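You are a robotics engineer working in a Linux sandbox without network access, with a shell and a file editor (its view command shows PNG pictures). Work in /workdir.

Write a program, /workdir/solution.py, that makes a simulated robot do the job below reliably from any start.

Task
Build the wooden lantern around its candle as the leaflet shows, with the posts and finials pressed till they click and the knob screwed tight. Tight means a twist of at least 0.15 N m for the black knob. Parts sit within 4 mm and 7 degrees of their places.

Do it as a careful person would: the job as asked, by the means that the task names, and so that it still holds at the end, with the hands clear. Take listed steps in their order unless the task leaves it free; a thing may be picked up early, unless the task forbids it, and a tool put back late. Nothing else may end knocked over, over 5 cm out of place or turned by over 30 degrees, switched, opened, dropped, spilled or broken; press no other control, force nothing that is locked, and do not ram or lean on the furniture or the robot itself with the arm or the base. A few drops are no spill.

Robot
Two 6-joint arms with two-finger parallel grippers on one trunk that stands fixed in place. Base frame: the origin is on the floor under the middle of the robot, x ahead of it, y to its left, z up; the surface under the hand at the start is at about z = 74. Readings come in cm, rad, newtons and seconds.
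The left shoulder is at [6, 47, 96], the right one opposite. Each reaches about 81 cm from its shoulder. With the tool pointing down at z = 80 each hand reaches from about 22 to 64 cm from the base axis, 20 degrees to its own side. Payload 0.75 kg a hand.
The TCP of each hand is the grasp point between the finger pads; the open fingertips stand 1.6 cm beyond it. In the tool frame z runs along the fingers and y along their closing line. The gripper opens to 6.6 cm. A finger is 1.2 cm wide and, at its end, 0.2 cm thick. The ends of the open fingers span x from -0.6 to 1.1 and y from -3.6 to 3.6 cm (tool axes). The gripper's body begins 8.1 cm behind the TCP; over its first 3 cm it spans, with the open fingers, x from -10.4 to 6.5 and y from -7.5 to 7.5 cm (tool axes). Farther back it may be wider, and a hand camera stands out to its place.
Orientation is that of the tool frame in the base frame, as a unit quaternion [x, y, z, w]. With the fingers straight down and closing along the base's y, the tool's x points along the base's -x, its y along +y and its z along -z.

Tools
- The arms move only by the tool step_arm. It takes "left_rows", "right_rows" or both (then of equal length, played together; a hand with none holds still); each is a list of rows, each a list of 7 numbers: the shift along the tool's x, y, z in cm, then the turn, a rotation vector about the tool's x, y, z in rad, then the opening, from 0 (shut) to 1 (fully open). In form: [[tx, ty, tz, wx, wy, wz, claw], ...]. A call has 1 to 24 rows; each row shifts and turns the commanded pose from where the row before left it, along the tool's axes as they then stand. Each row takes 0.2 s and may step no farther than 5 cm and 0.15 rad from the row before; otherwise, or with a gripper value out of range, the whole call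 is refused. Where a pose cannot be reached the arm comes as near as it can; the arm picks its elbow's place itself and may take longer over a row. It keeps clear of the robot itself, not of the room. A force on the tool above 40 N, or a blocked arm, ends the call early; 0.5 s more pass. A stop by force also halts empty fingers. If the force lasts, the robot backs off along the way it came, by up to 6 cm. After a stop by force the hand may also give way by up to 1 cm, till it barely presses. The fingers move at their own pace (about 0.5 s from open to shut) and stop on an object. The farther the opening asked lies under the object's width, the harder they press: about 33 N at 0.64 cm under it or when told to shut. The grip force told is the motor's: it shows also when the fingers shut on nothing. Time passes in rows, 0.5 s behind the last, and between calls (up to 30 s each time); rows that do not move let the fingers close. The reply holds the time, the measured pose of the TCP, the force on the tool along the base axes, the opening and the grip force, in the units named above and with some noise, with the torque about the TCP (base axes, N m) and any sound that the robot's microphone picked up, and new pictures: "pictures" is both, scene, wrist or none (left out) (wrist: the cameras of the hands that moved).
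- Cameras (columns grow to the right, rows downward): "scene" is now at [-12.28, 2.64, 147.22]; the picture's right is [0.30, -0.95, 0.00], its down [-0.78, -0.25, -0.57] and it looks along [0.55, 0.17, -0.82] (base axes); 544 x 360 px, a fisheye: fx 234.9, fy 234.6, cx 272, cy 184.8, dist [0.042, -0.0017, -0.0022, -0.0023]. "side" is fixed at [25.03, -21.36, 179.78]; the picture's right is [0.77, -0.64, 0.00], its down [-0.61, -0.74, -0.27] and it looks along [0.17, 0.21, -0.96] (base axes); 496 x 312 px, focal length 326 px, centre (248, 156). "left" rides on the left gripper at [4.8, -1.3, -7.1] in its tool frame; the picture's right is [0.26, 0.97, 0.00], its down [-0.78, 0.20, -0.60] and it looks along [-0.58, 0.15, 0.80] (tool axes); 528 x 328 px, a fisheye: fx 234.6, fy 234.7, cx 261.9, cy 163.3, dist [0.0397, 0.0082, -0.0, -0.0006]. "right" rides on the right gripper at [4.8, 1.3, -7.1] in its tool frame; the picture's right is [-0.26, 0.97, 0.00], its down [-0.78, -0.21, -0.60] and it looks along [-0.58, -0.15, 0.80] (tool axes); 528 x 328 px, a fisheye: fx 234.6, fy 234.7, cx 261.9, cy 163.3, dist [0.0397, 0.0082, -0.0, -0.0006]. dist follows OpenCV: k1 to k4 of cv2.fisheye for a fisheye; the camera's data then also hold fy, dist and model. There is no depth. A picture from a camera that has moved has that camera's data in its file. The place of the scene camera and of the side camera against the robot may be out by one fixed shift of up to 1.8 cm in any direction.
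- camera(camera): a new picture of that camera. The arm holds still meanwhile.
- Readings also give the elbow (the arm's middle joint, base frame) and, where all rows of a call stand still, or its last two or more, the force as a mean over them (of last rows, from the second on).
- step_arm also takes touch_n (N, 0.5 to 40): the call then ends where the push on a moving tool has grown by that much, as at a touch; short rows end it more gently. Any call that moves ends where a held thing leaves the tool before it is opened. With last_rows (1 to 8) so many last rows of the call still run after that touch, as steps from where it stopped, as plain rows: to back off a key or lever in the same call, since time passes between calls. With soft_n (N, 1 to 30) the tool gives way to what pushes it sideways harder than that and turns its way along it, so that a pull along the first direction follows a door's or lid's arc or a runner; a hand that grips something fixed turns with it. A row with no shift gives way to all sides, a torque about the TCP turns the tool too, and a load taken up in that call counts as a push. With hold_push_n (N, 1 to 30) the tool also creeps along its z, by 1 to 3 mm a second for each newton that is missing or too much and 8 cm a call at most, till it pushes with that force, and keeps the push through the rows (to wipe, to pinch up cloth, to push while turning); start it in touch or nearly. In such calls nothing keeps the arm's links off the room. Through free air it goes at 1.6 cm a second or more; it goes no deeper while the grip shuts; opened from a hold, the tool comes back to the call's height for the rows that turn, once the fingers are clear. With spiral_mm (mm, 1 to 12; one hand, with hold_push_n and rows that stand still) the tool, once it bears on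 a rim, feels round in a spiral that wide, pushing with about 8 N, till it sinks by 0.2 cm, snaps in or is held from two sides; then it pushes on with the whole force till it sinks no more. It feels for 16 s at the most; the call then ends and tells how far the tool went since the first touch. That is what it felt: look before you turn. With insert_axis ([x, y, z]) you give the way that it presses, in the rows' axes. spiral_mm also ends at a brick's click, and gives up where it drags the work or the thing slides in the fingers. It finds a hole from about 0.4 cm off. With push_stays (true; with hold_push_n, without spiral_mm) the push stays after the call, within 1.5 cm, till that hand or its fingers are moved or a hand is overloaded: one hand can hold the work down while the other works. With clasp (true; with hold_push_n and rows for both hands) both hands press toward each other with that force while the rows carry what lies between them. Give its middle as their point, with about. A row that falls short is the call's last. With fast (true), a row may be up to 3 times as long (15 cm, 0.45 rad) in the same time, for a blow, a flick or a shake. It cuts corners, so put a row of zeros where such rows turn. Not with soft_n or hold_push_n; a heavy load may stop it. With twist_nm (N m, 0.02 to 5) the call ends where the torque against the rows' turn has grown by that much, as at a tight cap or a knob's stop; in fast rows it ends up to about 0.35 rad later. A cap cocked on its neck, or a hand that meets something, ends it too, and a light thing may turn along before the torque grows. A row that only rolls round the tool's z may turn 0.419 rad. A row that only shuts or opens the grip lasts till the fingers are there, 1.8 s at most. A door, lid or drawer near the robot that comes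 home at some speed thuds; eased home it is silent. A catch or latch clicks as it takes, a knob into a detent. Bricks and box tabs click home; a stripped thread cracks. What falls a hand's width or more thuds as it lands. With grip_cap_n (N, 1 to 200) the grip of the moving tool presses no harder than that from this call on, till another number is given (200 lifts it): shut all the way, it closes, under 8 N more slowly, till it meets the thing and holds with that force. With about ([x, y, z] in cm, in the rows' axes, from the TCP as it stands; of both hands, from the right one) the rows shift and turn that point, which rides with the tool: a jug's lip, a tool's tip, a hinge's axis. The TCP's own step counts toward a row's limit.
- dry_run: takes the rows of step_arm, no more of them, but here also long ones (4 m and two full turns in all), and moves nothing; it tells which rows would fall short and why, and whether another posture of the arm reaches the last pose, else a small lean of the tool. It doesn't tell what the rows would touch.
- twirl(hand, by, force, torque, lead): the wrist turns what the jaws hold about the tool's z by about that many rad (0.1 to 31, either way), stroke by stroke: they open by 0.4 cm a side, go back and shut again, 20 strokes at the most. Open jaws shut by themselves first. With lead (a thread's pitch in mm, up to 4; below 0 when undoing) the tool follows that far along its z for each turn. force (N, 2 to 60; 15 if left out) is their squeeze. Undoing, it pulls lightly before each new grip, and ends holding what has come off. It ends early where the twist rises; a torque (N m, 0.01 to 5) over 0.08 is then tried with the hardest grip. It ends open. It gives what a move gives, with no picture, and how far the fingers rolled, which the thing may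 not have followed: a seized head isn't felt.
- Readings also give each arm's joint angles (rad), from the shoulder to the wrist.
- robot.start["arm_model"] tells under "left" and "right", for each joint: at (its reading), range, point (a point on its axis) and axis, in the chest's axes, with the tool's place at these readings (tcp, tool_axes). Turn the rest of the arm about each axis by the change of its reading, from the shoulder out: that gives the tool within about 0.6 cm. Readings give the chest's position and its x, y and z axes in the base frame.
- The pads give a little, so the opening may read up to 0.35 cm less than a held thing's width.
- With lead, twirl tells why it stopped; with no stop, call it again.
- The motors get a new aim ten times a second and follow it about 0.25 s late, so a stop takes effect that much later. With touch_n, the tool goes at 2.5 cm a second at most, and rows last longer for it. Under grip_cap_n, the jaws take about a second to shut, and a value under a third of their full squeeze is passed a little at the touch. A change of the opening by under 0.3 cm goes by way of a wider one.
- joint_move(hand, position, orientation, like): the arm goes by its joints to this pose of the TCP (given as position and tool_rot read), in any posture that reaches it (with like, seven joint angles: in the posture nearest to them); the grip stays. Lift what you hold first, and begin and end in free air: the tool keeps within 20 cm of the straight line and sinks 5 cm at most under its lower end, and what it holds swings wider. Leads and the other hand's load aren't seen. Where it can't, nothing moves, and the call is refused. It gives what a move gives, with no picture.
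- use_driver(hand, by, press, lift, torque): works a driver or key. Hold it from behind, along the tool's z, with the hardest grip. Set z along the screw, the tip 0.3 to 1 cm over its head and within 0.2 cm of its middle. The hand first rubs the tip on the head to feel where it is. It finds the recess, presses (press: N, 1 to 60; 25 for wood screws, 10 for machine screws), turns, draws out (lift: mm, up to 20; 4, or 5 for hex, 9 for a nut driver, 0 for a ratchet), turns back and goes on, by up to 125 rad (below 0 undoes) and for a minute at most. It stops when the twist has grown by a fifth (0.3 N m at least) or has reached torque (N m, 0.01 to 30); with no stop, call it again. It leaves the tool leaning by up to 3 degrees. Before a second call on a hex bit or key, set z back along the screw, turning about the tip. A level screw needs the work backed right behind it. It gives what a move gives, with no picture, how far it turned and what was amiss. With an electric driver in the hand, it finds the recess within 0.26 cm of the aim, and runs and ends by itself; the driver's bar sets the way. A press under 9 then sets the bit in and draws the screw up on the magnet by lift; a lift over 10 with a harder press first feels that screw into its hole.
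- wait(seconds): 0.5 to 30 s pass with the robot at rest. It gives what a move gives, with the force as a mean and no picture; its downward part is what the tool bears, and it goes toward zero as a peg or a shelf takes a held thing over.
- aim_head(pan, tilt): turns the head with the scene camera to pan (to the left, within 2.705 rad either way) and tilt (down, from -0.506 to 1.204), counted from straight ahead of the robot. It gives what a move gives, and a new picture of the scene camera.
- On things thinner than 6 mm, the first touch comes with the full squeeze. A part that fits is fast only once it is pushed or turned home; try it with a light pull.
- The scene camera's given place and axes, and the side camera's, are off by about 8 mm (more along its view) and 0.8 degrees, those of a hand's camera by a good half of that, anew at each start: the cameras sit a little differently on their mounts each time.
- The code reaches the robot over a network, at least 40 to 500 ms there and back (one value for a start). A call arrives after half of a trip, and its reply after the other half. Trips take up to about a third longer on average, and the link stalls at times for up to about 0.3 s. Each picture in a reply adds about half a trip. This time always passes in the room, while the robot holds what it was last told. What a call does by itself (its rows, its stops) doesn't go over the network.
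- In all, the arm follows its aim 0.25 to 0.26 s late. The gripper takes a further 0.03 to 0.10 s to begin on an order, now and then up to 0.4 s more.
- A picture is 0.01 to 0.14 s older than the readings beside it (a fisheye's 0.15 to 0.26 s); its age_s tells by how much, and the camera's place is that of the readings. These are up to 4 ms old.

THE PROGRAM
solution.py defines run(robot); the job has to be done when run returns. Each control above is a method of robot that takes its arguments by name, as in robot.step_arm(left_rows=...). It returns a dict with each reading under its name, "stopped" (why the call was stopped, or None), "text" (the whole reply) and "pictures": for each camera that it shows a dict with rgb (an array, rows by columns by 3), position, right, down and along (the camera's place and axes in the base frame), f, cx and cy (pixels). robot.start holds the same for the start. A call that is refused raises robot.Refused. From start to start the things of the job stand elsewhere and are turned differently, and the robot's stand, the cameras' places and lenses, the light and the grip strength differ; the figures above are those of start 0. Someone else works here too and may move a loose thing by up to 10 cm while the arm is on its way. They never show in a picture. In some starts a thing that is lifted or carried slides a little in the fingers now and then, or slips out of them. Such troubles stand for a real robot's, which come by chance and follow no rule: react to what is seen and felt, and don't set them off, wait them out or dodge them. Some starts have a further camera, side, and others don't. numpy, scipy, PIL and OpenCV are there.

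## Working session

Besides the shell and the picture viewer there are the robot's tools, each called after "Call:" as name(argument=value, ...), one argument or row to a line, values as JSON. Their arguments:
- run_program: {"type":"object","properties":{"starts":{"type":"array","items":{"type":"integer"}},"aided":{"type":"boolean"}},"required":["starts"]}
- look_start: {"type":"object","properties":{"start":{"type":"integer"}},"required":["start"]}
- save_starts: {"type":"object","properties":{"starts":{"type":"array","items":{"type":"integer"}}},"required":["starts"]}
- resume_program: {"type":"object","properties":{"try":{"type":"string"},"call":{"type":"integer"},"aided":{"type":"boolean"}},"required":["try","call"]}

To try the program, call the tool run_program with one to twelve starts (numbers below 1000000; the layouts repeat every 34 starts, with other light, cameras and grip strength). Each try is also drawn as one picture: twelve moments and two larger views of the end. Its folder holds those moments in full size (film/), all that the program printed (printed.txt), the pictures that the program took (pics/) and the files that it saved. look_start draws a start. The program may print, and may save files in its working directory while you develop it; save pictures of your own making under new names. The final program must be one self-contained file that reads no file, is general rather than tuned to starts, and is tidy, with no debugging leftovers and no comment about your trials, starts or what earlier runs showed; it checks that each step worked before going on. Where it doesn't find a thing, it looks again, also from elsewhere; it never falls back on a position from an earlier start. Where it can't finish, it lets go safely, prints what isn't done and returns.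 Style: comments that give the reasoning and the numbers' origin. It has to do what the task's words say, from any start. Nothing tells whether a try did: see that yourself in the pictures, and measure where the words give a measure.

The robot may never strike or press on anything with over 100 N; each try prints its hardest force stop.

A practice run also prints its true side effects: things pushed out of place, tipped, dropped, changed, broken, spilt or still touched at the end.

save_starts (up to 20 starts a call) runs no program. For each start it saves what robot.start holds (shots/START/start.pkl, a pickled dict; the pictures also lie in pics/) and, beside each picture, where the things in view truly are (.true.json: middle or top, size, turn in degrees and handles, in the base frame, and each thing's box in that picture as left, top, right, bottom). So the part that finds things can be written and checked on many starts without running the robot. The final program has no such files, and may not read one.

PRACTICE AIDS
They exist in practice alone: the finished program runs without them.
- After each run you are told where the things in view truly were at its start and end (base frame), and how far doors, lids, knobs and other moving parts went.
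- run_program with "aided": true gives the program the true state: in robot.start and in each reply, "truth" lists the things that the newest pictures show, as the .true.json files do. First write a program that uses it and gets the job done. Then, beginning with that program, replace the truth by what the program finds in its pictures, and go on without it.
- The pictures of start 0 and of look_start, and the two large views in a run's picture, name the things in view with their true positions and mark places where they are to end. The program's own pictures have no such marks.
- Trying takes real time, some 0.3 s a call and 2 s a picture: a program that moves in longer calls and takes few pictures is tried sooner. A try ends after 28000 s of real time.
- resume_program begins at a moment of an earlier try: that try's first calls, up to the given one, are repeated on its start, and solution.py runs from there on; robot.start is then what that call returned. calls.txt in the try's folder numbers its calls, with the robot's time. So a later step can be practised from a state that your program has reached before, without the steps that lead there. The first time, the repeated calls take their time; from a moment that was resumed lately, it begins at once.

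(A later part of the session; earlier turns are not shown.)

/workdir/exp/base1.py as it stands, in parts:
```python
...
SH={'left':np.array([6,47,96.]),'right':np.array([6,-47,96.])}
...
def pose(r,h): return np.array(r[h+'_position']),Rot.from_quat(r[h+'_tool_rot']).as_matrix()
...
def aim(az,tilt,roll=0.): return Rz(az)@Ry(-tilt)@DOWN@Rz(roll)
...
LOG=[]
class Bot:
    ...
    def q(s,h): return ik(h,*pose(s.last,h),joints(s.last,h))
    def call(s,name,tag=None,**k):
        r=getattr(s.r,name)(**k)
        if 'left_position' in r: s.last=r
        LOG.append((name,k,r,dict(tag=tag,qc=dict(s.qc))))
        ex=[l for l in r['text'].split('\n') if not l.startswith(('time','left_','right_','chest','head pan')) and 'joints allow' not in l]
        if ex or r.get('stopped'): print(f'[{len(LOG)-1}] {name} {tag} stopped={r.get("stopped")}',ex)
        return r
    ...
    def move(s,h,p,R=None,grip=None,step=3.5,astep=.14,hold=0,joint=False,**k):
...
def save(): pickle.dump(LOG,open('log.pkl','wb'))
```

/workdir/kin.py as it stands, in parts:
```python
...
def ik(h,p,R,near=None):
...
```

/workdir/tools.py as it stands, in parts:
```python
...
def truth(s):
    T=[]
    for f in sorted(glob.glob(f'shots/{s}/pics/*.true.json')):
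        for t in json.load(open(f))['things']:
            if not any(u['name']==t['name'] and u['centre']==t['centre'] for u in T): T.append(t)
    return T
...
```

View /workdir/v/a.png

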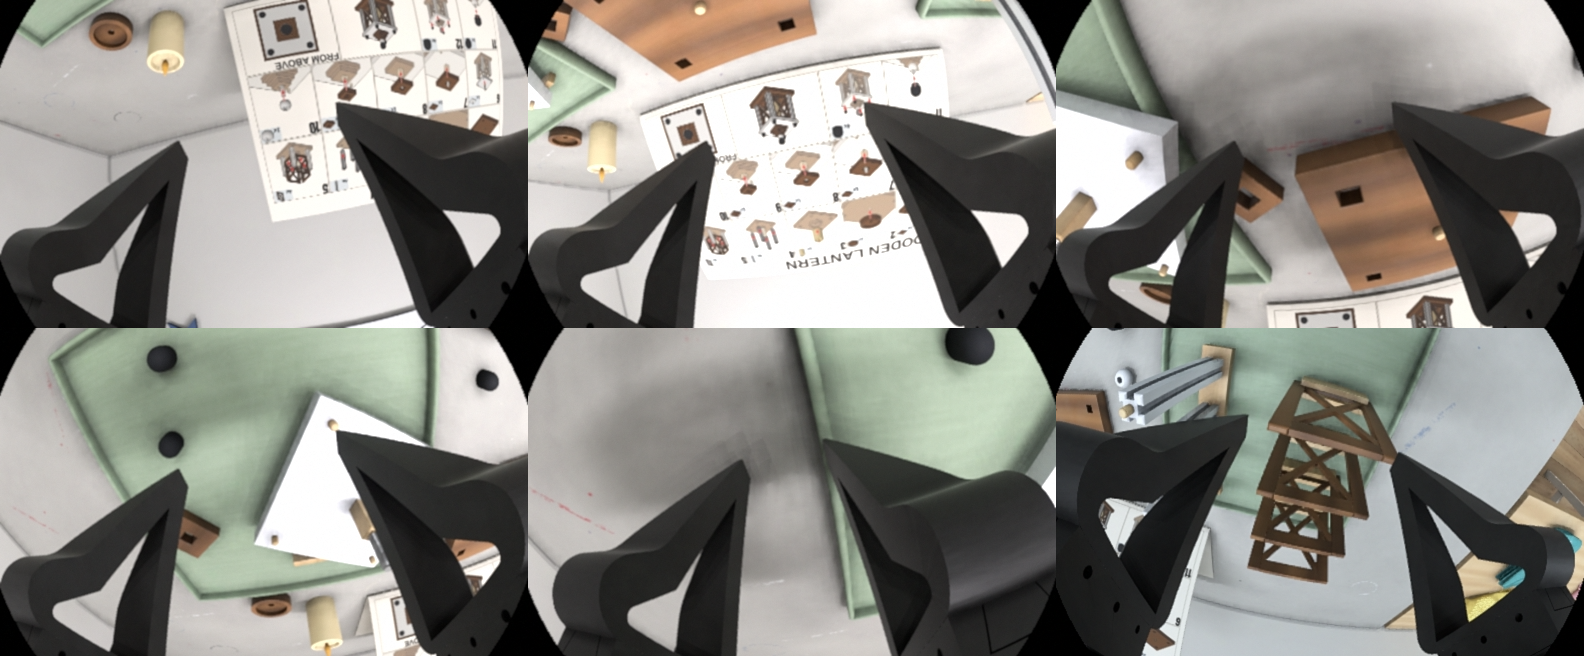

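```bash
cd /workdir; cat > exp/t_drag.py <<'EOF'
def tr(r,name):
    return [(t['centre'],t['yaw'],t['tilt']) for t in r.get('truth',[]) if t['name']==name]
def run(robot):
    b=Bot(robot); h='right'
    try:
        c=np.array(tr(robot.start,'lantern base')[0][0]); print(c)
        az=np.arctan2(*(c-SH[h])[1::-1]); R=aim(az,.3); u=np.array([np.cos(az),np.sin(az),0])
        p=c-2.5*u; p[2]=95
        b.move(h,p,R,grip=0.,joint=True); p[2]=81; r=b.move(h,p,R,hold=2)
        def show(tag,r):
            print(tag,r['time'],np.array(r[h+'_position']),'F',r[h+'_ft_force'],r.get(h+'_mean force'),'cmd',b.cmd[h][0],r['stopped'])
        show('hover',r)
        z=lambda n:[[0,0,0,0,0,0,0.]]*n
        d=R.T@[0,0,-1.]
        r=b.call('step_arm',right_rows=[[*(d*1.0),0,0,0,0.]]*6,touch_n=3,pictures='none'); show('touch',r)
        r=b.call('step_arm',right_rows=z(3),pictures='none'); show('still',r)
        r=b.call('step_arm',right_rows=[[*(-d*1.0),0,0,0,0.]]*2+z(2),pictures='none'); show('up2',r)
        r=b.call('step_arm',right_rows=[[*(d*1.0),0,0,0,0.]]*2+z(2),pictures='none'); show('down2',r)
        for k in range(4):
            r=b.call('step_arm',right_rows=[[*(d*.5),0,0,0,0.]]+z(3),pictures='none'); show('down .5',r)
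        m=R.T@[-1.,0,0]
        r=b.call('step_arm',right_rows=[[*(m*1.0),0,0,0,0.]]*8+z(2),pictures='scene'); show('drag8',r); print(tr(r,'lantern base'))
        r=b.call('step_arm',right_rows=[[*(m*1.0),0,0,0,0.]]*6+z(2),pictures='scene'); show('drag6',r); print(tr(r,'lantern base'))
        r=b.call('step_arm',right_rows=[[*(-d*1.0),0,0,0,0.]]*3+z(2),pictures='none'); show('up3',r)
        r=b.call('step_arm',right_rows=z(10),hold_push_n=8,insert_axis=list(d),spiral_mm=3,pictures='none'); show('spiral',r)
        r=b.call('step_arm',right_rows=z(3),pictures='none'); show('still',r)
        r=b.call('step_arm',right_rows=[[*(-d*1.0),0,0,0,0.]]*2+z(2),pictures='none'); show('up2',r)
        r=b.call('step_arm',right_rows=z(10),hold_push_n=8,pictures='none'); show('push',r)
        r=b.call('step_arm',right_rows=z(3),pictures='none'); show('still',r)
        r=b.call('step_arm',right_rows=[[*(-d*2.0),0,0,0,0.]]*5+z(2),pictures='scene'); show('up10',r); print(tr(r,'lantern base'))
        p,R=pose(r,h)
        r=b.call('joint_move',hand=h,position=list(p+[0,0,3]),orientation=list(Rot.from_matrix(R).as_quat())); show('jm',r); print(p+[0,0,3])
        r=b.call('step_arm',right_rows=z(3),pictures='none'); show('still',r)
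    finally: save()
EOF
cat exp/base1.py exp/t_drag.py > solution.py; python - <<'EOF'
from tools import *
import collections
Z=collections.Counter(); 
for s in range(34):
    for t in truth(s): Z[(t['name'],t['foot_top_z'][0],t['tilt'])]+=1
for k in sorted(Z): print(k,Z[k],end='; ')
EOF
```

```text
('battery candle', 74.0, 0) 22; ('battery candle', 74.5, 0) 12; ('black knob', 74.0, 0) 3; ('candle dish', 74.0, 0) 17; ('candle dish', 74.5, 0) 17; ('corner post', 74.5, 0) 136; ('cross panel', 74.5, 0) 136; ('lantern base', 74.0, 0) 34; ('large roof block', 74.0, 0) 22; ('large roof block', 74.5, 0) 10; ('medium roof block', 74.0, 0) 20; ('medium roof block', 74.5, 0) 13; ('roof plate', 74.0, 0) 1; ('roof plate', 74.0, 9) 2; ('roof plate', 74.0, 11) 1; ('roof plate', 74.5, 0) 1; ('roof plate', 74.5, 6) 2; ('roof plate', 74.5, 7) 2; ('roof plate', 75.0, 4) 1; ('roof plate', 75.2, 3) 1; ('roof plate', 75.3, 3) 1; ('roof plate', 75.5, 1) 11; ('roof plate', 75.6, 1) 1; ('roof plate', 75.7, 0) 10; ('small finial', 74.5, 0) 1; ('small roof block', 74.0, 0) 18; ('small roof block', 74.5, 0) 15; ('white bead', 74.0, 0) 20; ('white bead', 74.5, 0) 14; 
```

Call:
run_program(
  starts=[13],
  aided=true,
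)

```text
start 13: the program ran to its end; ended at 44 s after 21 calls; force stops 0; side effects: none; picture: runs/006_start13/film.png
truly, at the start (base frame, cm): lantern base middle [51.0, -1.7, 75.3], turned -89.0 degrees; candle dish middle [54.3, -39.0, 75.2], turned -6.0 degrees; battery candle middle [37.8, -15.4, 78.4], turned 125.0 degrees; cross panel middle [39.0, 29.5, 80.9], turned -90.0 degrees; cross panel middle [44.2, 29.5, 80.9], turned -90.0 degrees; cross panel middle [49.4, 29.5, 80.9], turned -90.0 degrees; cross panel middle [54.6, 29.5, 80.9], turned -90.0 degrees; roof plate middle [41.4, -30.1, 79.6], turned 16.0 degrees; large roof block middle [37.9, -26.2, 75.1], turned -90.0 degrees; medium roof block middle [62.4, -55.5, 74.6], turned -25.0 degrees; small roof block middle [37.6, -3.0, 74.6], turned 104.0 degrees; white bead middle [31.9, 3.1, 74.9], turned -78.0 degrees; corner post middle [39.0, 16.5, 82.0], turned -90.0 degrees; corner post middle [44.2, 16.5, 82.0], turned -90.0 degrees; corner post middle [49.4, 16.5, 82.0], turned -90.0 degrees; corner post middle [54.6, 16.5, 82.0], turned -90.0 degrees
truly, at the end (base frame, cm): lantern base middle [50.0, -2.0, 75.3], turned -91.0 degrees; candle dish middle [54.3, -39.0, 75.2], turned -6.0 degrees; battery candle middle [37.8, -15.4, 78.4], turned 125.0 degrees; cross panel middle [39.0, 29.5, 80.9], turned -90.0 degrees; cross panel middle [44.2, 29.5, 80.9], turned -90.0 degrees; cross panel middle [49.4, 29.5, 80.9], turned -90.0 degrees; cross panel middle [54.6, 29.5, 80.9], turned -90.0 degrees; roof plate middle [41.4, -30.1, 79.6], turned 16.0 degrees; large roof block middle [37.9, -26.2, 75.1], turned -90.0 degrees; medium roof block middle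 [62.4, -55.5, 74.6], turned -25.0 degrees; small roof block middle [33.6, -2.6, 74.6], turned 66.0 degrees; white bead middle [31.9, 3.1, 74.9], turned -78.0 degrees; corner post middle [39.0, 16.5, 82.0], turned -90.0 degrees; corner post middle [44.2, 16.5, 82.0], turned -90.0 degrees; corner post middle [49.4, 16.5, 82.0], turned -90.0 degrees; corner post middle [54.6, 16.5, 82.0], turned -90.0 degrees
s asked; the commanded pose now lies on the row's line, as far along as the tool got
still 8.1 [49.11 -3.7  79.18] F [5.3, 5.5, -1.3] [3.53, 3.42, -2.08] cmd [49.238 -3.474 81.   ] None
up2 9.7 [48.89 -3.92 80.26] F [-0.3, 1.0, -4.4] [0.48, 0.86, -4.71] cmd [49.238 -3.474 81.   ] None
down2 11.4 [49.38 -3.43 80.46] F [2.0, 2.2, 1.8] [1.81, 1.7, 1.54] cmd [49.238 -3.474 81.   ] None
down .5 13.0 [49.39 -3.4  80.03] F [-1.9, -1.8, 2.4] [-1.84, -1.7, 2.69] cmd [49.238 -3.474 81.   ] None
down .5 14.7 [49.45 -3.35 79.67] F [1.7, 0.2, 3.1] [0.94, 1.03, 2.55] cmd [49.238 -3.474 81.   ] None
down .5 16.4 [49.39 -3.38 79.2 ] F [1.7, 0.5, 2.5] [1.02, 1.08, 2.34] cmd [49.238 -3.474 81.   ] None
down .5 18.0 [49.41 -3.35 78.69] F [1.8, 0.9, 1.8] [0.66, 0.58, 2.51] cmd [49.238 -3.474 81.   ] None
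drag8 20.8 [41.11 -3.29 77.39] F [4.9, 5.9, -1.9] [5.16, 5.91, -1.74] cmd [49.238 -3.474 81.   ] None
[([50.0, -2.0, 75.3], -91.0, 0)]
drag6 23.4 [35.35 -3.85 77.06] F [4.4, 7.1, -4.4] [4.81, 7.79, -4.2] cmd [49.238 -3.474 81.   ] None
[([50.0, -2.0, 75.3], -91.0, 0)]
up3 25.4 [35.27 -3.95 79.97] F [2.1, 2.9, -4.3] [2.56, 4.12, -4.39] cmd [49.238 -3.474 81.   ] None
[14] step_arm None stopped=stopped in row 10 (right hand): it sank and bears again, or is held from two sides; the commanded pose is now the measured one ['the right tool went since the first touch: [0.32, -0.12, -0.63]', 'stopped in row 10 (right hand): it sank and bears again, or is held from two sides; the commanded pose is now the measured one']
spiral 31.0 [35.91 -3.38 76.48] F [-0.4, -3.4, 0.4] [0.38, -0.12, 4.16] cmd [49.238 -3.474 81.   ] stopped in row 10 (right hand): it sank and bears again, or is held from two sides; the commanded pose is now the measured one
still 32.5 [35.89 -3.39 76.49] F [-1.5, -2.0, -0.2] [-1.48, -2.44, 0.12] cmd [49.238 -3.474 81.   ] None
up2 34.1 [35.73 -3.75 77.3 ] F [2.2, 1.9, -4.5] [1.22, 1.61, -4.73] cmd [49.238 -3.474 81.   ] None
push 36.9 [36.59 -2.67 75.95] F [-7.3, -11.7, 12.5] [-3.16, -5.02, 2.62] cmd [49.238 -3.474 81.   ] None
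still 38.4 [36.61 -2.64 75.95] F [-6.2, -10.9, 10.1] [-6.98, -10.81, 10.6] cmd [49.238 -3.474 81.   ] None
up10 40.6 [36.24 -3.07 83.83] F [0.5, 0.3, -4.3] [0.51, 0.37, -4.25] cmd [49.238 -3.474 81.   ] None
[([50.0, -2.0, 75.3], -91.0, 0)]
jm 41.9 [35.87 -3.68 84.5 ] F [0.0, 0.4, -3.4] None cmd [49.238 -3.474 81.   ] None
[36.24 -3.07 86.83]
still 43.4 [35.87 -3.69 84.57] F [0.7, 0.1, -3.4] [0.55, 0.95, -4.62] cmd [49.238 -3.474 81.   ] None
```

```bash
cd /workdir; head -20 runs/006_start13/printed.txt | cut -c1-400; cat runs/006_start13/calls.txt | cut -c1-150 | head -8
```

```text
[51.  -1.7 75.3]
hover 4.7 [49.22 -3.56 81.47] F [-2.3, -2.2, 2.2] [-0.25, -0.06, 2.11] cmd [49.238 -3.474 81.   ] None
[3] step_arm None stopped=stopped in row 3 (right hand): the force on the tool changed by as much as was asked; the commanded pose now lies on the row's line, as far along as the tool got ["stopped in row 3 (right hand): the force on the tool changed by as much as was asked; the commanded pose now lies on the row's line, as far along as the tool got"]
touch 6.6 [49.1  -3.7  79.15] F [-0.3, -0.5, -1.4] None cmd [49.238 -3.474 81.   ] stopped in row 3 (right hand): the force on the tool changed by as much as was asked; the commanded pose now lies on the row's line, as far along as the tool got
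still 8.1 [49.11 -3.7  79.18] F [5.3, 5.5, -1.3] [3.53, 3.42, -2.08] cmd [49.238 -3.474 81.   ] None
up2 9.7 [48.89 -3.92 80.26] F [-0.3, 1.0, -4.4] [0.48, 0.86, -4.71] cmd [49.238 -3.474 81.   ] None
down2 11.4 [49.38 -3.43 80.46] F [2.0, 2.2, 1.8] [1.81, 1.7, 1.54] cmd [49.238 -3.474 81.   ] None
down .5 13.0 [49.39 -3.4  80.03] F [-1.9, -1.8, 2.4] [-1.84, -1.7, 2.69] cmd [49.238 -3.474 81.   ] None
down .5 14.7 [49.45 -3.35 79.67] F [1.7, 0.2, 3.1] [0.94, 1.03, 2.55] cmd [49.238 -3.474 81.   ] None
down .5 16.4 [49.39 -3.38 79.2 ] F [1.7, 0.5, 2.5] [1.02, 1.08, 2.34] cmd [49.238 -3.474 81.   ] None
down .5 18.0 [49.41 -3.35 78.69] F [1.8, 0.9, 1.8] [0.66, 0.58, 2.51] cmd [49.238 -3.474 81.   ] None
drag8 20.8 [41.11 -3.29 77.39] F [4.9, 5.9, -1.9] [5.16, 5.91, -1.74] cmd [49.238 -3.474 81.   ] None
[([50.0, -2.0, 75.3], -91.0, 0)]
drag6 23.4 [35.35 -3.85 77.06] F [4.4, 7.1, -4.4] [4.81, 7.79, -4.2] cmd [49.238 -3.474 81.   ] None
[([50.0, -2.0, 75.3], -91.0, 0)]
up3 25.4 [35.27 -3.95 79.97] F [2.1, 2.9, -4.3] [2.56, 4.12, -4.39] cmd [49.238 -3.474 81.   ] None
[14] step_arm None stopped=stopped in row 10 (right hand): it sank and bears again, or is held from two sides; the commanded pose is now the measured one ['the right tool went since the first touch: [0.32, -0.12, -0.63]', 'stopped in row 10 (right hand): it sank and bears again, or is held from two sides; the commanded pose is now the measured one']
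spiral 31.0 [35.91 -3.38 76.48] F [-0.4, -3.4, 0.4] [0.38, -0.12, 4.16] cmd [49.238 -3.474 81.   ] stopped in row 10 (right hand): it sank and bears again, or is held from two sides; the commanded pose is now the measured one
still 32.5 [35.89 -3.39 76.49] F [-1.5, -2.0, -0.2] [-1.48, -2.44, 0.12] cmd [49.238 -3.474 81.   ] None
up2 34.1 [35.73 -3.75 77.3 ] F [2.2, 1.9, -4.5] [1.22, 1.61, -4.73] cmd [49.238 -3.474 81.   ] None
1 2.6 s step_arm
2 4.7 s step_arm
3 6.6 s step_arm
4 8.1 s step_arm
5 9.7 s step_arm
6 11.4 s step_arm
7 13.0 s step_arm
8 14.7 s step_arm
```

View /workdir/runs/006_start13/film.png

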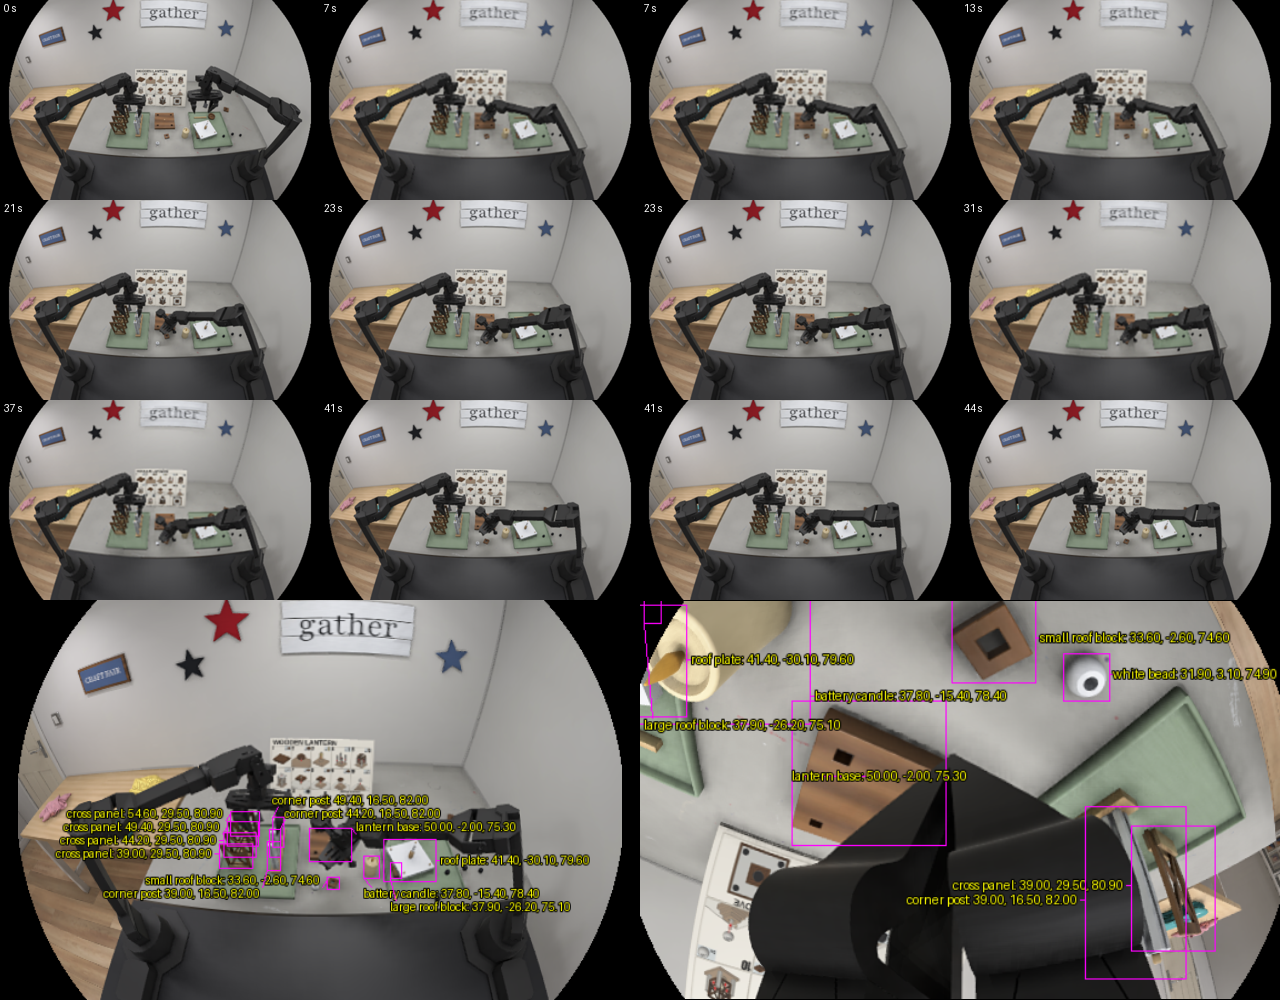

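```bash
cd /workdir; cat > exp/t_drag.py <<'EOF'
def tr(r,name):
    return [(t['centre'],t['yaw'],t['tilt']) for t in r.get('truth',[]) if t['name']==name]
def run(robot):
    b=Bot(robot); h='right'
    try:
        c=np.array(tr(robot.start,'lantern base')[0][0]); print(c)
        az=np.arctan2(*(c-SH[h])[1::-1]); R=aim(az,.3); u=np.array([np.cos(az),np.sin(az),0])
        p=c-[3,0,0]; p[2]=95
        b.move(h,p,R,grip=0.,joint=True); p[2]=81; r=b.move(h,p,R,hold=2)
        def show(tag,r):
            print(tag,r['time'],np.array(r[h+'_position']),'F',r.get(h+'_mean force'),'cmd',b.cmd[h][0],np.round((b.qc[h]-b.q(h))*1e3),tr(r,'lantern base'))
        for z in (79,78,77,76,75,74):
            p[2]=z; show('z',b.move(h,p,R,hold=2,step=.5))
        for k in range(3):
            p[0]-=3; show('drag',b.move(h,p,R,hold=2,step=.7,pictures='scene'))
        p[2]=90; show('up',b.move(h,p,R,hold=2,pictures='scene'))
    finally: save()
EOF
cat exp/base1.py exp/t_drag.py > solution.py
```

```text
(no output)
```

Call:
run_program(
  starts=[20],
  aided=true,
)

```text
start 20: the program ran to its end; ended at 26 s after 12 calls; force stops 0; side effects: none; picture: runs/007_start20/film.png
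truly, at the start (base frame, cm): lantern base middle [55.5, -8.3, 75.3], turned -100.0 degrees; candle dish middle [32.9, -58.2, 74.7], turned 5.0 degrees; battery candle middle [57.2, -52.8, 78.9], turned -177.0 degrees; cross panel middle [45.8, 27.5, 80.9], turned -98.0 degrees; cross panel middle [51.0, 26.8, 80.9], turned -98.0 degrees; cross panel middle [56.1, 26.1, 80.9], turned -98.0 degrees; cross panel middle [61.3, 25.4, 80.9], turned -98.0 degrees; roof plate middle [51.1, -35.0, 79.6], turned 151.0 degrees; large roof block middle [42.1, -20.5, 74.6], turned -94.0 degrees; medium roof block middle [33.4, -8.6, 74.6], turned 31.0 degrees; small roof block middle [59.9, -22.7, 74.6], turned 95.0 degrees; white bead middle [41.0, 0.8, 74.9], turned -22.0 degrees; corner post middle [44.1, 14.6, 82.0], turned -98.0 degrees; corner post middle [49.3, 13.9, 82.0], turned -98.0 degrees; corner post middle [54.4, 13.2, 82.0], turned -98.0 degrees; corner post middle [59.6, 12.6, 82.0], turned -98.0 degrees
truly, at the end (base frame, cm): lantern base middle [54.9, -8.5, 75.3], turned -101.0 degrees; candle dish middle [32.9, -58.2, 74.7], turned 5.0 degrees; battery candle middle [57.2, -52.8, 78.9], turned -177.0 degrees; cross panel middle [45.8, 27.5, 80.9], turned -98.0 degrees; cross panel middle [51.0, 26.8, 80.9], turned -98.0 degrees; cross panel middle [56.1, 26.1, 80.9], turned -98.0 degrees; cross panel middle [61.3, 25.4, 80.9], turned -98.0 degrees; roof plate middle [51.1, -35.0, 79.6], turned 151.0 degrees; large roof block middle [42.1, -20.5, 74.6], turned -94.0 degrees; medium roof block middle [33.4, -8.6, 74.6], turned 31.0 degrees; small roof block middle [59.9, -22.7, 74.6], turned 95.0 degrees; white bead middle [41.0, 0.8, 74.9], turned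 -22.0 degrees; corner post middle [44.1, 14.6, 82.0], turned -98.0 degrees; corner post middle [49.3, 13.9, 82.0], turned -98.0 degrees; corner post middle [54.4, 13.2, 82.0], turned -98.0 degrees; corner post middle [59.6, 12.6, 82.0], turned -98.0 degrees
[55.5 -8.3 75.3]
z 6.4 [52.63 -8.21 79.54] F [1.63, 1.05, 2.39] cmd [52.5 -8.3 79. ] [  2.   4.  11.  -9. -13.   3.] [([55.5, -8.3, 75.3], -100.0, 0)]
z 8.1 [52.65 -8.18 78.55] F [1.56, 0.94, 2.5] cmd [52.5 -8.3 78. ] [  2.   3.  13.  -9. -14.   3.] [([55.5, -8.3, 75.3], -100.0, 0)]
z 9.9 [52.62 -8.2  77.68] F [-3.12, -3.07, 6.21] cmd [52.5 -8.3 77. ] [  1.   8.   8.  -5. -13.   0.] [([55.5, -8.3, 75.3], -100.0, 0)]
z 11.7 [52.81 -8.06 77.67] F [-10.04, -8.69, 16.54] cmd [52.5 -8.3 76. ] [  2.  25.   9.  -8. -19.   3.] [([55.5, -8.3, 75.3], -100.0, 0)]
z 13.4 [53.17 -7.73 77.66] F [-11.91, -9.83, 22.81] cmd [52.5 -8.3 75. ] [  1.  37.  16.  -7. -19.   1.] [([55.5, -8.3, 75.3], -100.0, 0)]
z 15.2 [53.42 -7.5  77.63] F [-14.79, -12.65, 28.86] cmd [52.5 -8.3 74. ] [  1.  53.  16.  -7. -20.   0.] [([55.5, -8.3, 75.3], -100.0, 0)]
drag 17.5 [52.42 -7.96 77.7 ] F [14.71, 7.9, 17.44] cmd [49.5 -8.3 74. ] [29. 38. 41. -2. 13.  8.] [([55.5, -8.4, 75.3], -100.0, 0)]
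drag 20.2 [50.33 -8.64 77.69] F [15.65, 5.9, 18.45] cmd [46.5 -8.3 74. ] [49. 38. 46.  3.  9.  9.] [([55.3, -8.4, 75.3], -100.0, 0)]
drag 22.7 [45.21 -8.18 75.71] F [6.84, 0.8, 16.54] cmd [43.5 -8.3 74. ] [21. 18. 25.  2. -3.  7.] [([54.8, -8.4, 75.6], -101.0, 2)]
up 25.3 [43.26 -8.59 88.74] F [0.27, 0.26, -3.59] cmd [43.5 -8.3 90. ] [  1. -18.  -8.  -2.  -1.  -0.] [([54.9, -8.5, 75.3], -101.0, 0)]
```

```bash
cd /workdir; cat > exp/t_drag.py <<'EOF'
def tr(r,name):
    return [(t['centre'],t['yaw'],t['tilt']) for t in r.get('truth',[]) if t['name']==name]
def run(robot):
    b=Bot(robot); h='left'
    try:
        c=np.array(tr(robot.start,'lantern base')[0][0]); print(c)
        az=np.arctan2(*(c-SH[h])[1::-1]); R=aim(az,.4)
        p=c+[10,0,0]; p[2]=100
        b.move(h,p,R,grip=0.,joint=True); p[2]=81; r=b.move(h,p,R,hold=2)
        def show(tag,r):
            print(tag,r['time'],np.array(r[h+'_position']),'F',r.get(h+'_mean force'),'cmd',b.cmd[h][0],np.round((b.qc[h]-b.q(h))*1e3),tr(r,'lantern base'))
        for z in (76.2,):
            p[2]=z; show('z',b.move(h,p,R,hold=2,step=1))
        for k in range(3):
            p[0]-=4; show('drag',b.move(h,p,R,hold=2,step=.7,pictures='scene'))
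        p[0]+=2;p[2]=90; show('up',b.move(h,p,R,hold=2,pictures='scene'))
    finally: save()
EOF
cat exp/base1.py exp/t_drag.py > solution.py
```

```text
(no output)
```

Call:
run_program(
  starts=[27],
  aided=true,
)

```text
start 27: the program ran to its end; ended at 15 s after 6 calls; force stops 0; side effects: none; picture: runs/008_start27/film.png
truly, at the start (base frame, cm): lantern base middle [46.9, 7.7, 75.3], turned -176.0 degrees; candle dish middle [50.5, -28.9, 75.2], turned 38.0 degrees; battery candle middle [44.9, -43.9, 78.4], turned -94.0 degrees; cross panel middle [44.2, 40.0, 80.9], turned -80.0 degrees; cross panel middle [49.4, 40.9, 80.9], turned -80.0 degrees; cross panel middle [54.5, 41.8, 80.9], turned -80.0 degrees; cross panel middle [59.6, 42.7, 80.9], turned -80.0 degrees; roof plate middle [54.2, -15.3, 79.6], turned 6.0 degrees; large roof block middle [33.1, -3.6, 74.6], turned 63.0 degrees; medium roof block middle [43.0, -17.7, 75.1], turned 68.0 degrees; small roof block middle [30.2, -26.9, 74.6], turned 170.0 degrees; white bead middle [63.9, 36.5, 75.4], turned 102.0 degrees; corner post middle [46.5, 27.2, 82.0], turned -80.0 degrees; corner post middle [51.6, 28.1, 82.0], turned -80.0 degrees; corner post middle [56.8, 29.0, 82.0], turned -80.0 degrees; corner post middle [61.9, 29.9, 82.0], turned -80.0 degrees
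truly, at the end (base frame, cm): lantern base middle [37.5, 7.8, 75.3], turned -173.0 degrees; candle dish middle [50.5, -28.9, 75.2], turned 38.0 degrees; battery candle middle [44.9, -43.9, 78.4], turned -94.0 degrees; cross panel middle [44.2, 40.0, 80.9], turned -80.0 degrees; cross panel middle [49.4, 40.9, 80.9], turned -80.0 degrees; cross panel middle [54.5, 41.8, 80.9], turned -80.0 degrees; cross panel middle [59.6, 42.7, 80.9], turned -80.0 degrees; roof plate middle [54.2, -15.3, 79.6], turned 6.0 degrees; large roof block middle [32.9, -4.0, 74.6], turned 71.0 degrees; medium roof block middle [43.0, -17.7, 75.1], turned 68.0 degrees; small roof block middle [30.2, -26.9, 74.6], turned 170.0 degrees; white bead middle [63.9, 36.5, 75.4], turned 102.0 degrees; corner post middle [46.5, 27.2, 82.0], turned -80.0 degrees; corner post middle [51.6, 28.1, 82.0], turned -80.0 degrees; corner post middle [56.8, 29.0, 82.0], turned -80.0 degrees; corner post middle [61.9, 29.9, 82.0], turned -80.0 degrees
[46.9  7.7 75.3]
UNREACHABLE left [ 56.9   7.7 100. ]
z 5.4 [56.9   7.57 76.62] F [-3.96, 2.79, 2.64] cmd [56.9  7.7 76.2] [  3.   3.   9.  -8. -14.   6.] [([46.9, 7.7, 75.3], -176.0, 0)]
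drag 7.7 [54.1   8.67 76.25] F [12.08, -6.7, 0.9] cmd [52.9  7.7 76.2] [-23.  -7.  14.  -9.  -1.   3.] [([45.3, 7.9, 75.3], -174.0, 0)]
drag 10.1 [50.43  8.62 76.38] F [11.14, -5.94, 1.29] cmd [48.9  7.7 76.2] [-28.  -8.  20.  -8.  -2.   1.] [([41.7, 8.0, 75.3], -175.0, 0)]
drag 12.7 [46.56  8.61 76.42] F [10.28, -4.88, 1.57] cmd [44.9  7.7 76.2] [-31.  -7.  20. -12.  -4.   5.] [([37.9, 7.8, 75.3], -173.0, 0)]
up 14.7 [46.95  8.03 88.69] F [0.49, -0.91, -3.79] cmd [46.9  7.7 90. ] [ -4. -26.   7.  -2. -12.  -5.] [([37.5, 7.8, 75.3], -173.0, 0)]
```

```bash
cd /workdir; df -h . | tail -1
cat > exp/t_survey.py <<'EOF'
VIEWS=[(32,-46,100,-.2,0),(34,-26,98,0,.9),(38,-10,98,.2,-.7),(46,-24,98,.15,-1.7),(38,-10,102,.5,-2.9),(52,-16,101,.6,-2.9),(60,-40,101,.6,-2.9),(44,-52,101,.5,-2.9)]
def run(robot):
    b=Bot(robot)
    try:
        for h in SH:
            p,R=b.cmd[h]; m=1 if h=='right' else -1
            b.move(h,[30,-50*m,108],aim(-.12*m,0),joint=True)
        b.call('aim_head',pan=0,tilt=.9)
        for h in SH:
            m=1 if h=='right' else -1
            for x,y,z,t,ro in VIEWS:
                p=np.array([x,y*m,z]); az=np.arctan2(*(p-SH[h])[1::-1])
                b.move(h,p,aim(az,t,ro*m),joint=True,hold=2,pictures='wrist',tag='survey')
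            for g in (.5,.15):
                b.move(h,p,grip=g,hold=4,pictures='wrist',tag='finger')
            b.move(h,[30,-50*m,108],aim(-.12*m,0),joint=True,grip=1.)
    finally:
        for e in LOG:
            for p in e[2].get('pictures',{}).values(): p.pop('rgb',None)
        save()
EOF
cat exp/base1.py exp/t_survey.py > solution.py
python - <<'EOF'
from kin import *
exec(open('exp/t_survey.py').read())
h='right'
for x,y,z,t,ro in VIEWS+[(30,-50,108,0,0)]:
    p=np.array([x,y,z]); az=np.arctan2(*(p-SH[h])[1::-1]); R=aim(az,t,ro); print(np.round(ik(h,p,R),2),np.linalg.norm(p-R[:,2]*L3-SH[h]).round(1),(p+R@[4.8,1.3,-7.1]).round(),(R@[-.58,-.15,.8]).round(2))
EOF
```

```text
/dev/vda        252G  1.7G   80G   3% /
[ 0.04 -0.17  1.98  0.    1.54  0.  ] 38.1 [ 29. -45. 108.] [ 0.41 -0.13 -0.9 ]
[0.64 0.   1.84 0.   1.3  0.9 ] 41.3 [ 30. -24. 105.] [ 0.52 -0.29 -0.8 ]
[ 0.86  0.33  1.4   0.    1.21 -0.7 ] 49.9 [ 36. -16. 104.] [ 0.25  0.69 -0.68]
[ 0.52  0.27  1.49 -0.    1.23 -1.7 ] 48.3 [ 47. -29. 105.] [-0.13  0.61 -0.78]
[ 0.86  0.13  1.62 -0.    0.89 -2.9 ] 45.8 [ 40. -11. 110.] [-0.27  0.13 -0.95]
[ 0.59  0.3   1.45  0.    0.79 -2.9 ] 49.1 [ 53. -18. 109.] [-0.15  0.25 -0.96]
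[ 0.13  0.27  1.5  -0.    0.77 -2.9 ] 48.2 [ 60. -42. 109.] [-0.02  0.28 -0.96]
[-0.13 -0.2   2.04 -0.    0.8  -2.9 ] 36.5 [ 44. -54. 109.] [-0.04  0.29 -0.95]
[-0.12 -0.38  1.89  0.    1.64  0.  ] 40.1 [ 25. -48. 115.] [ 0.56 -0.22 -0.8 ]
```

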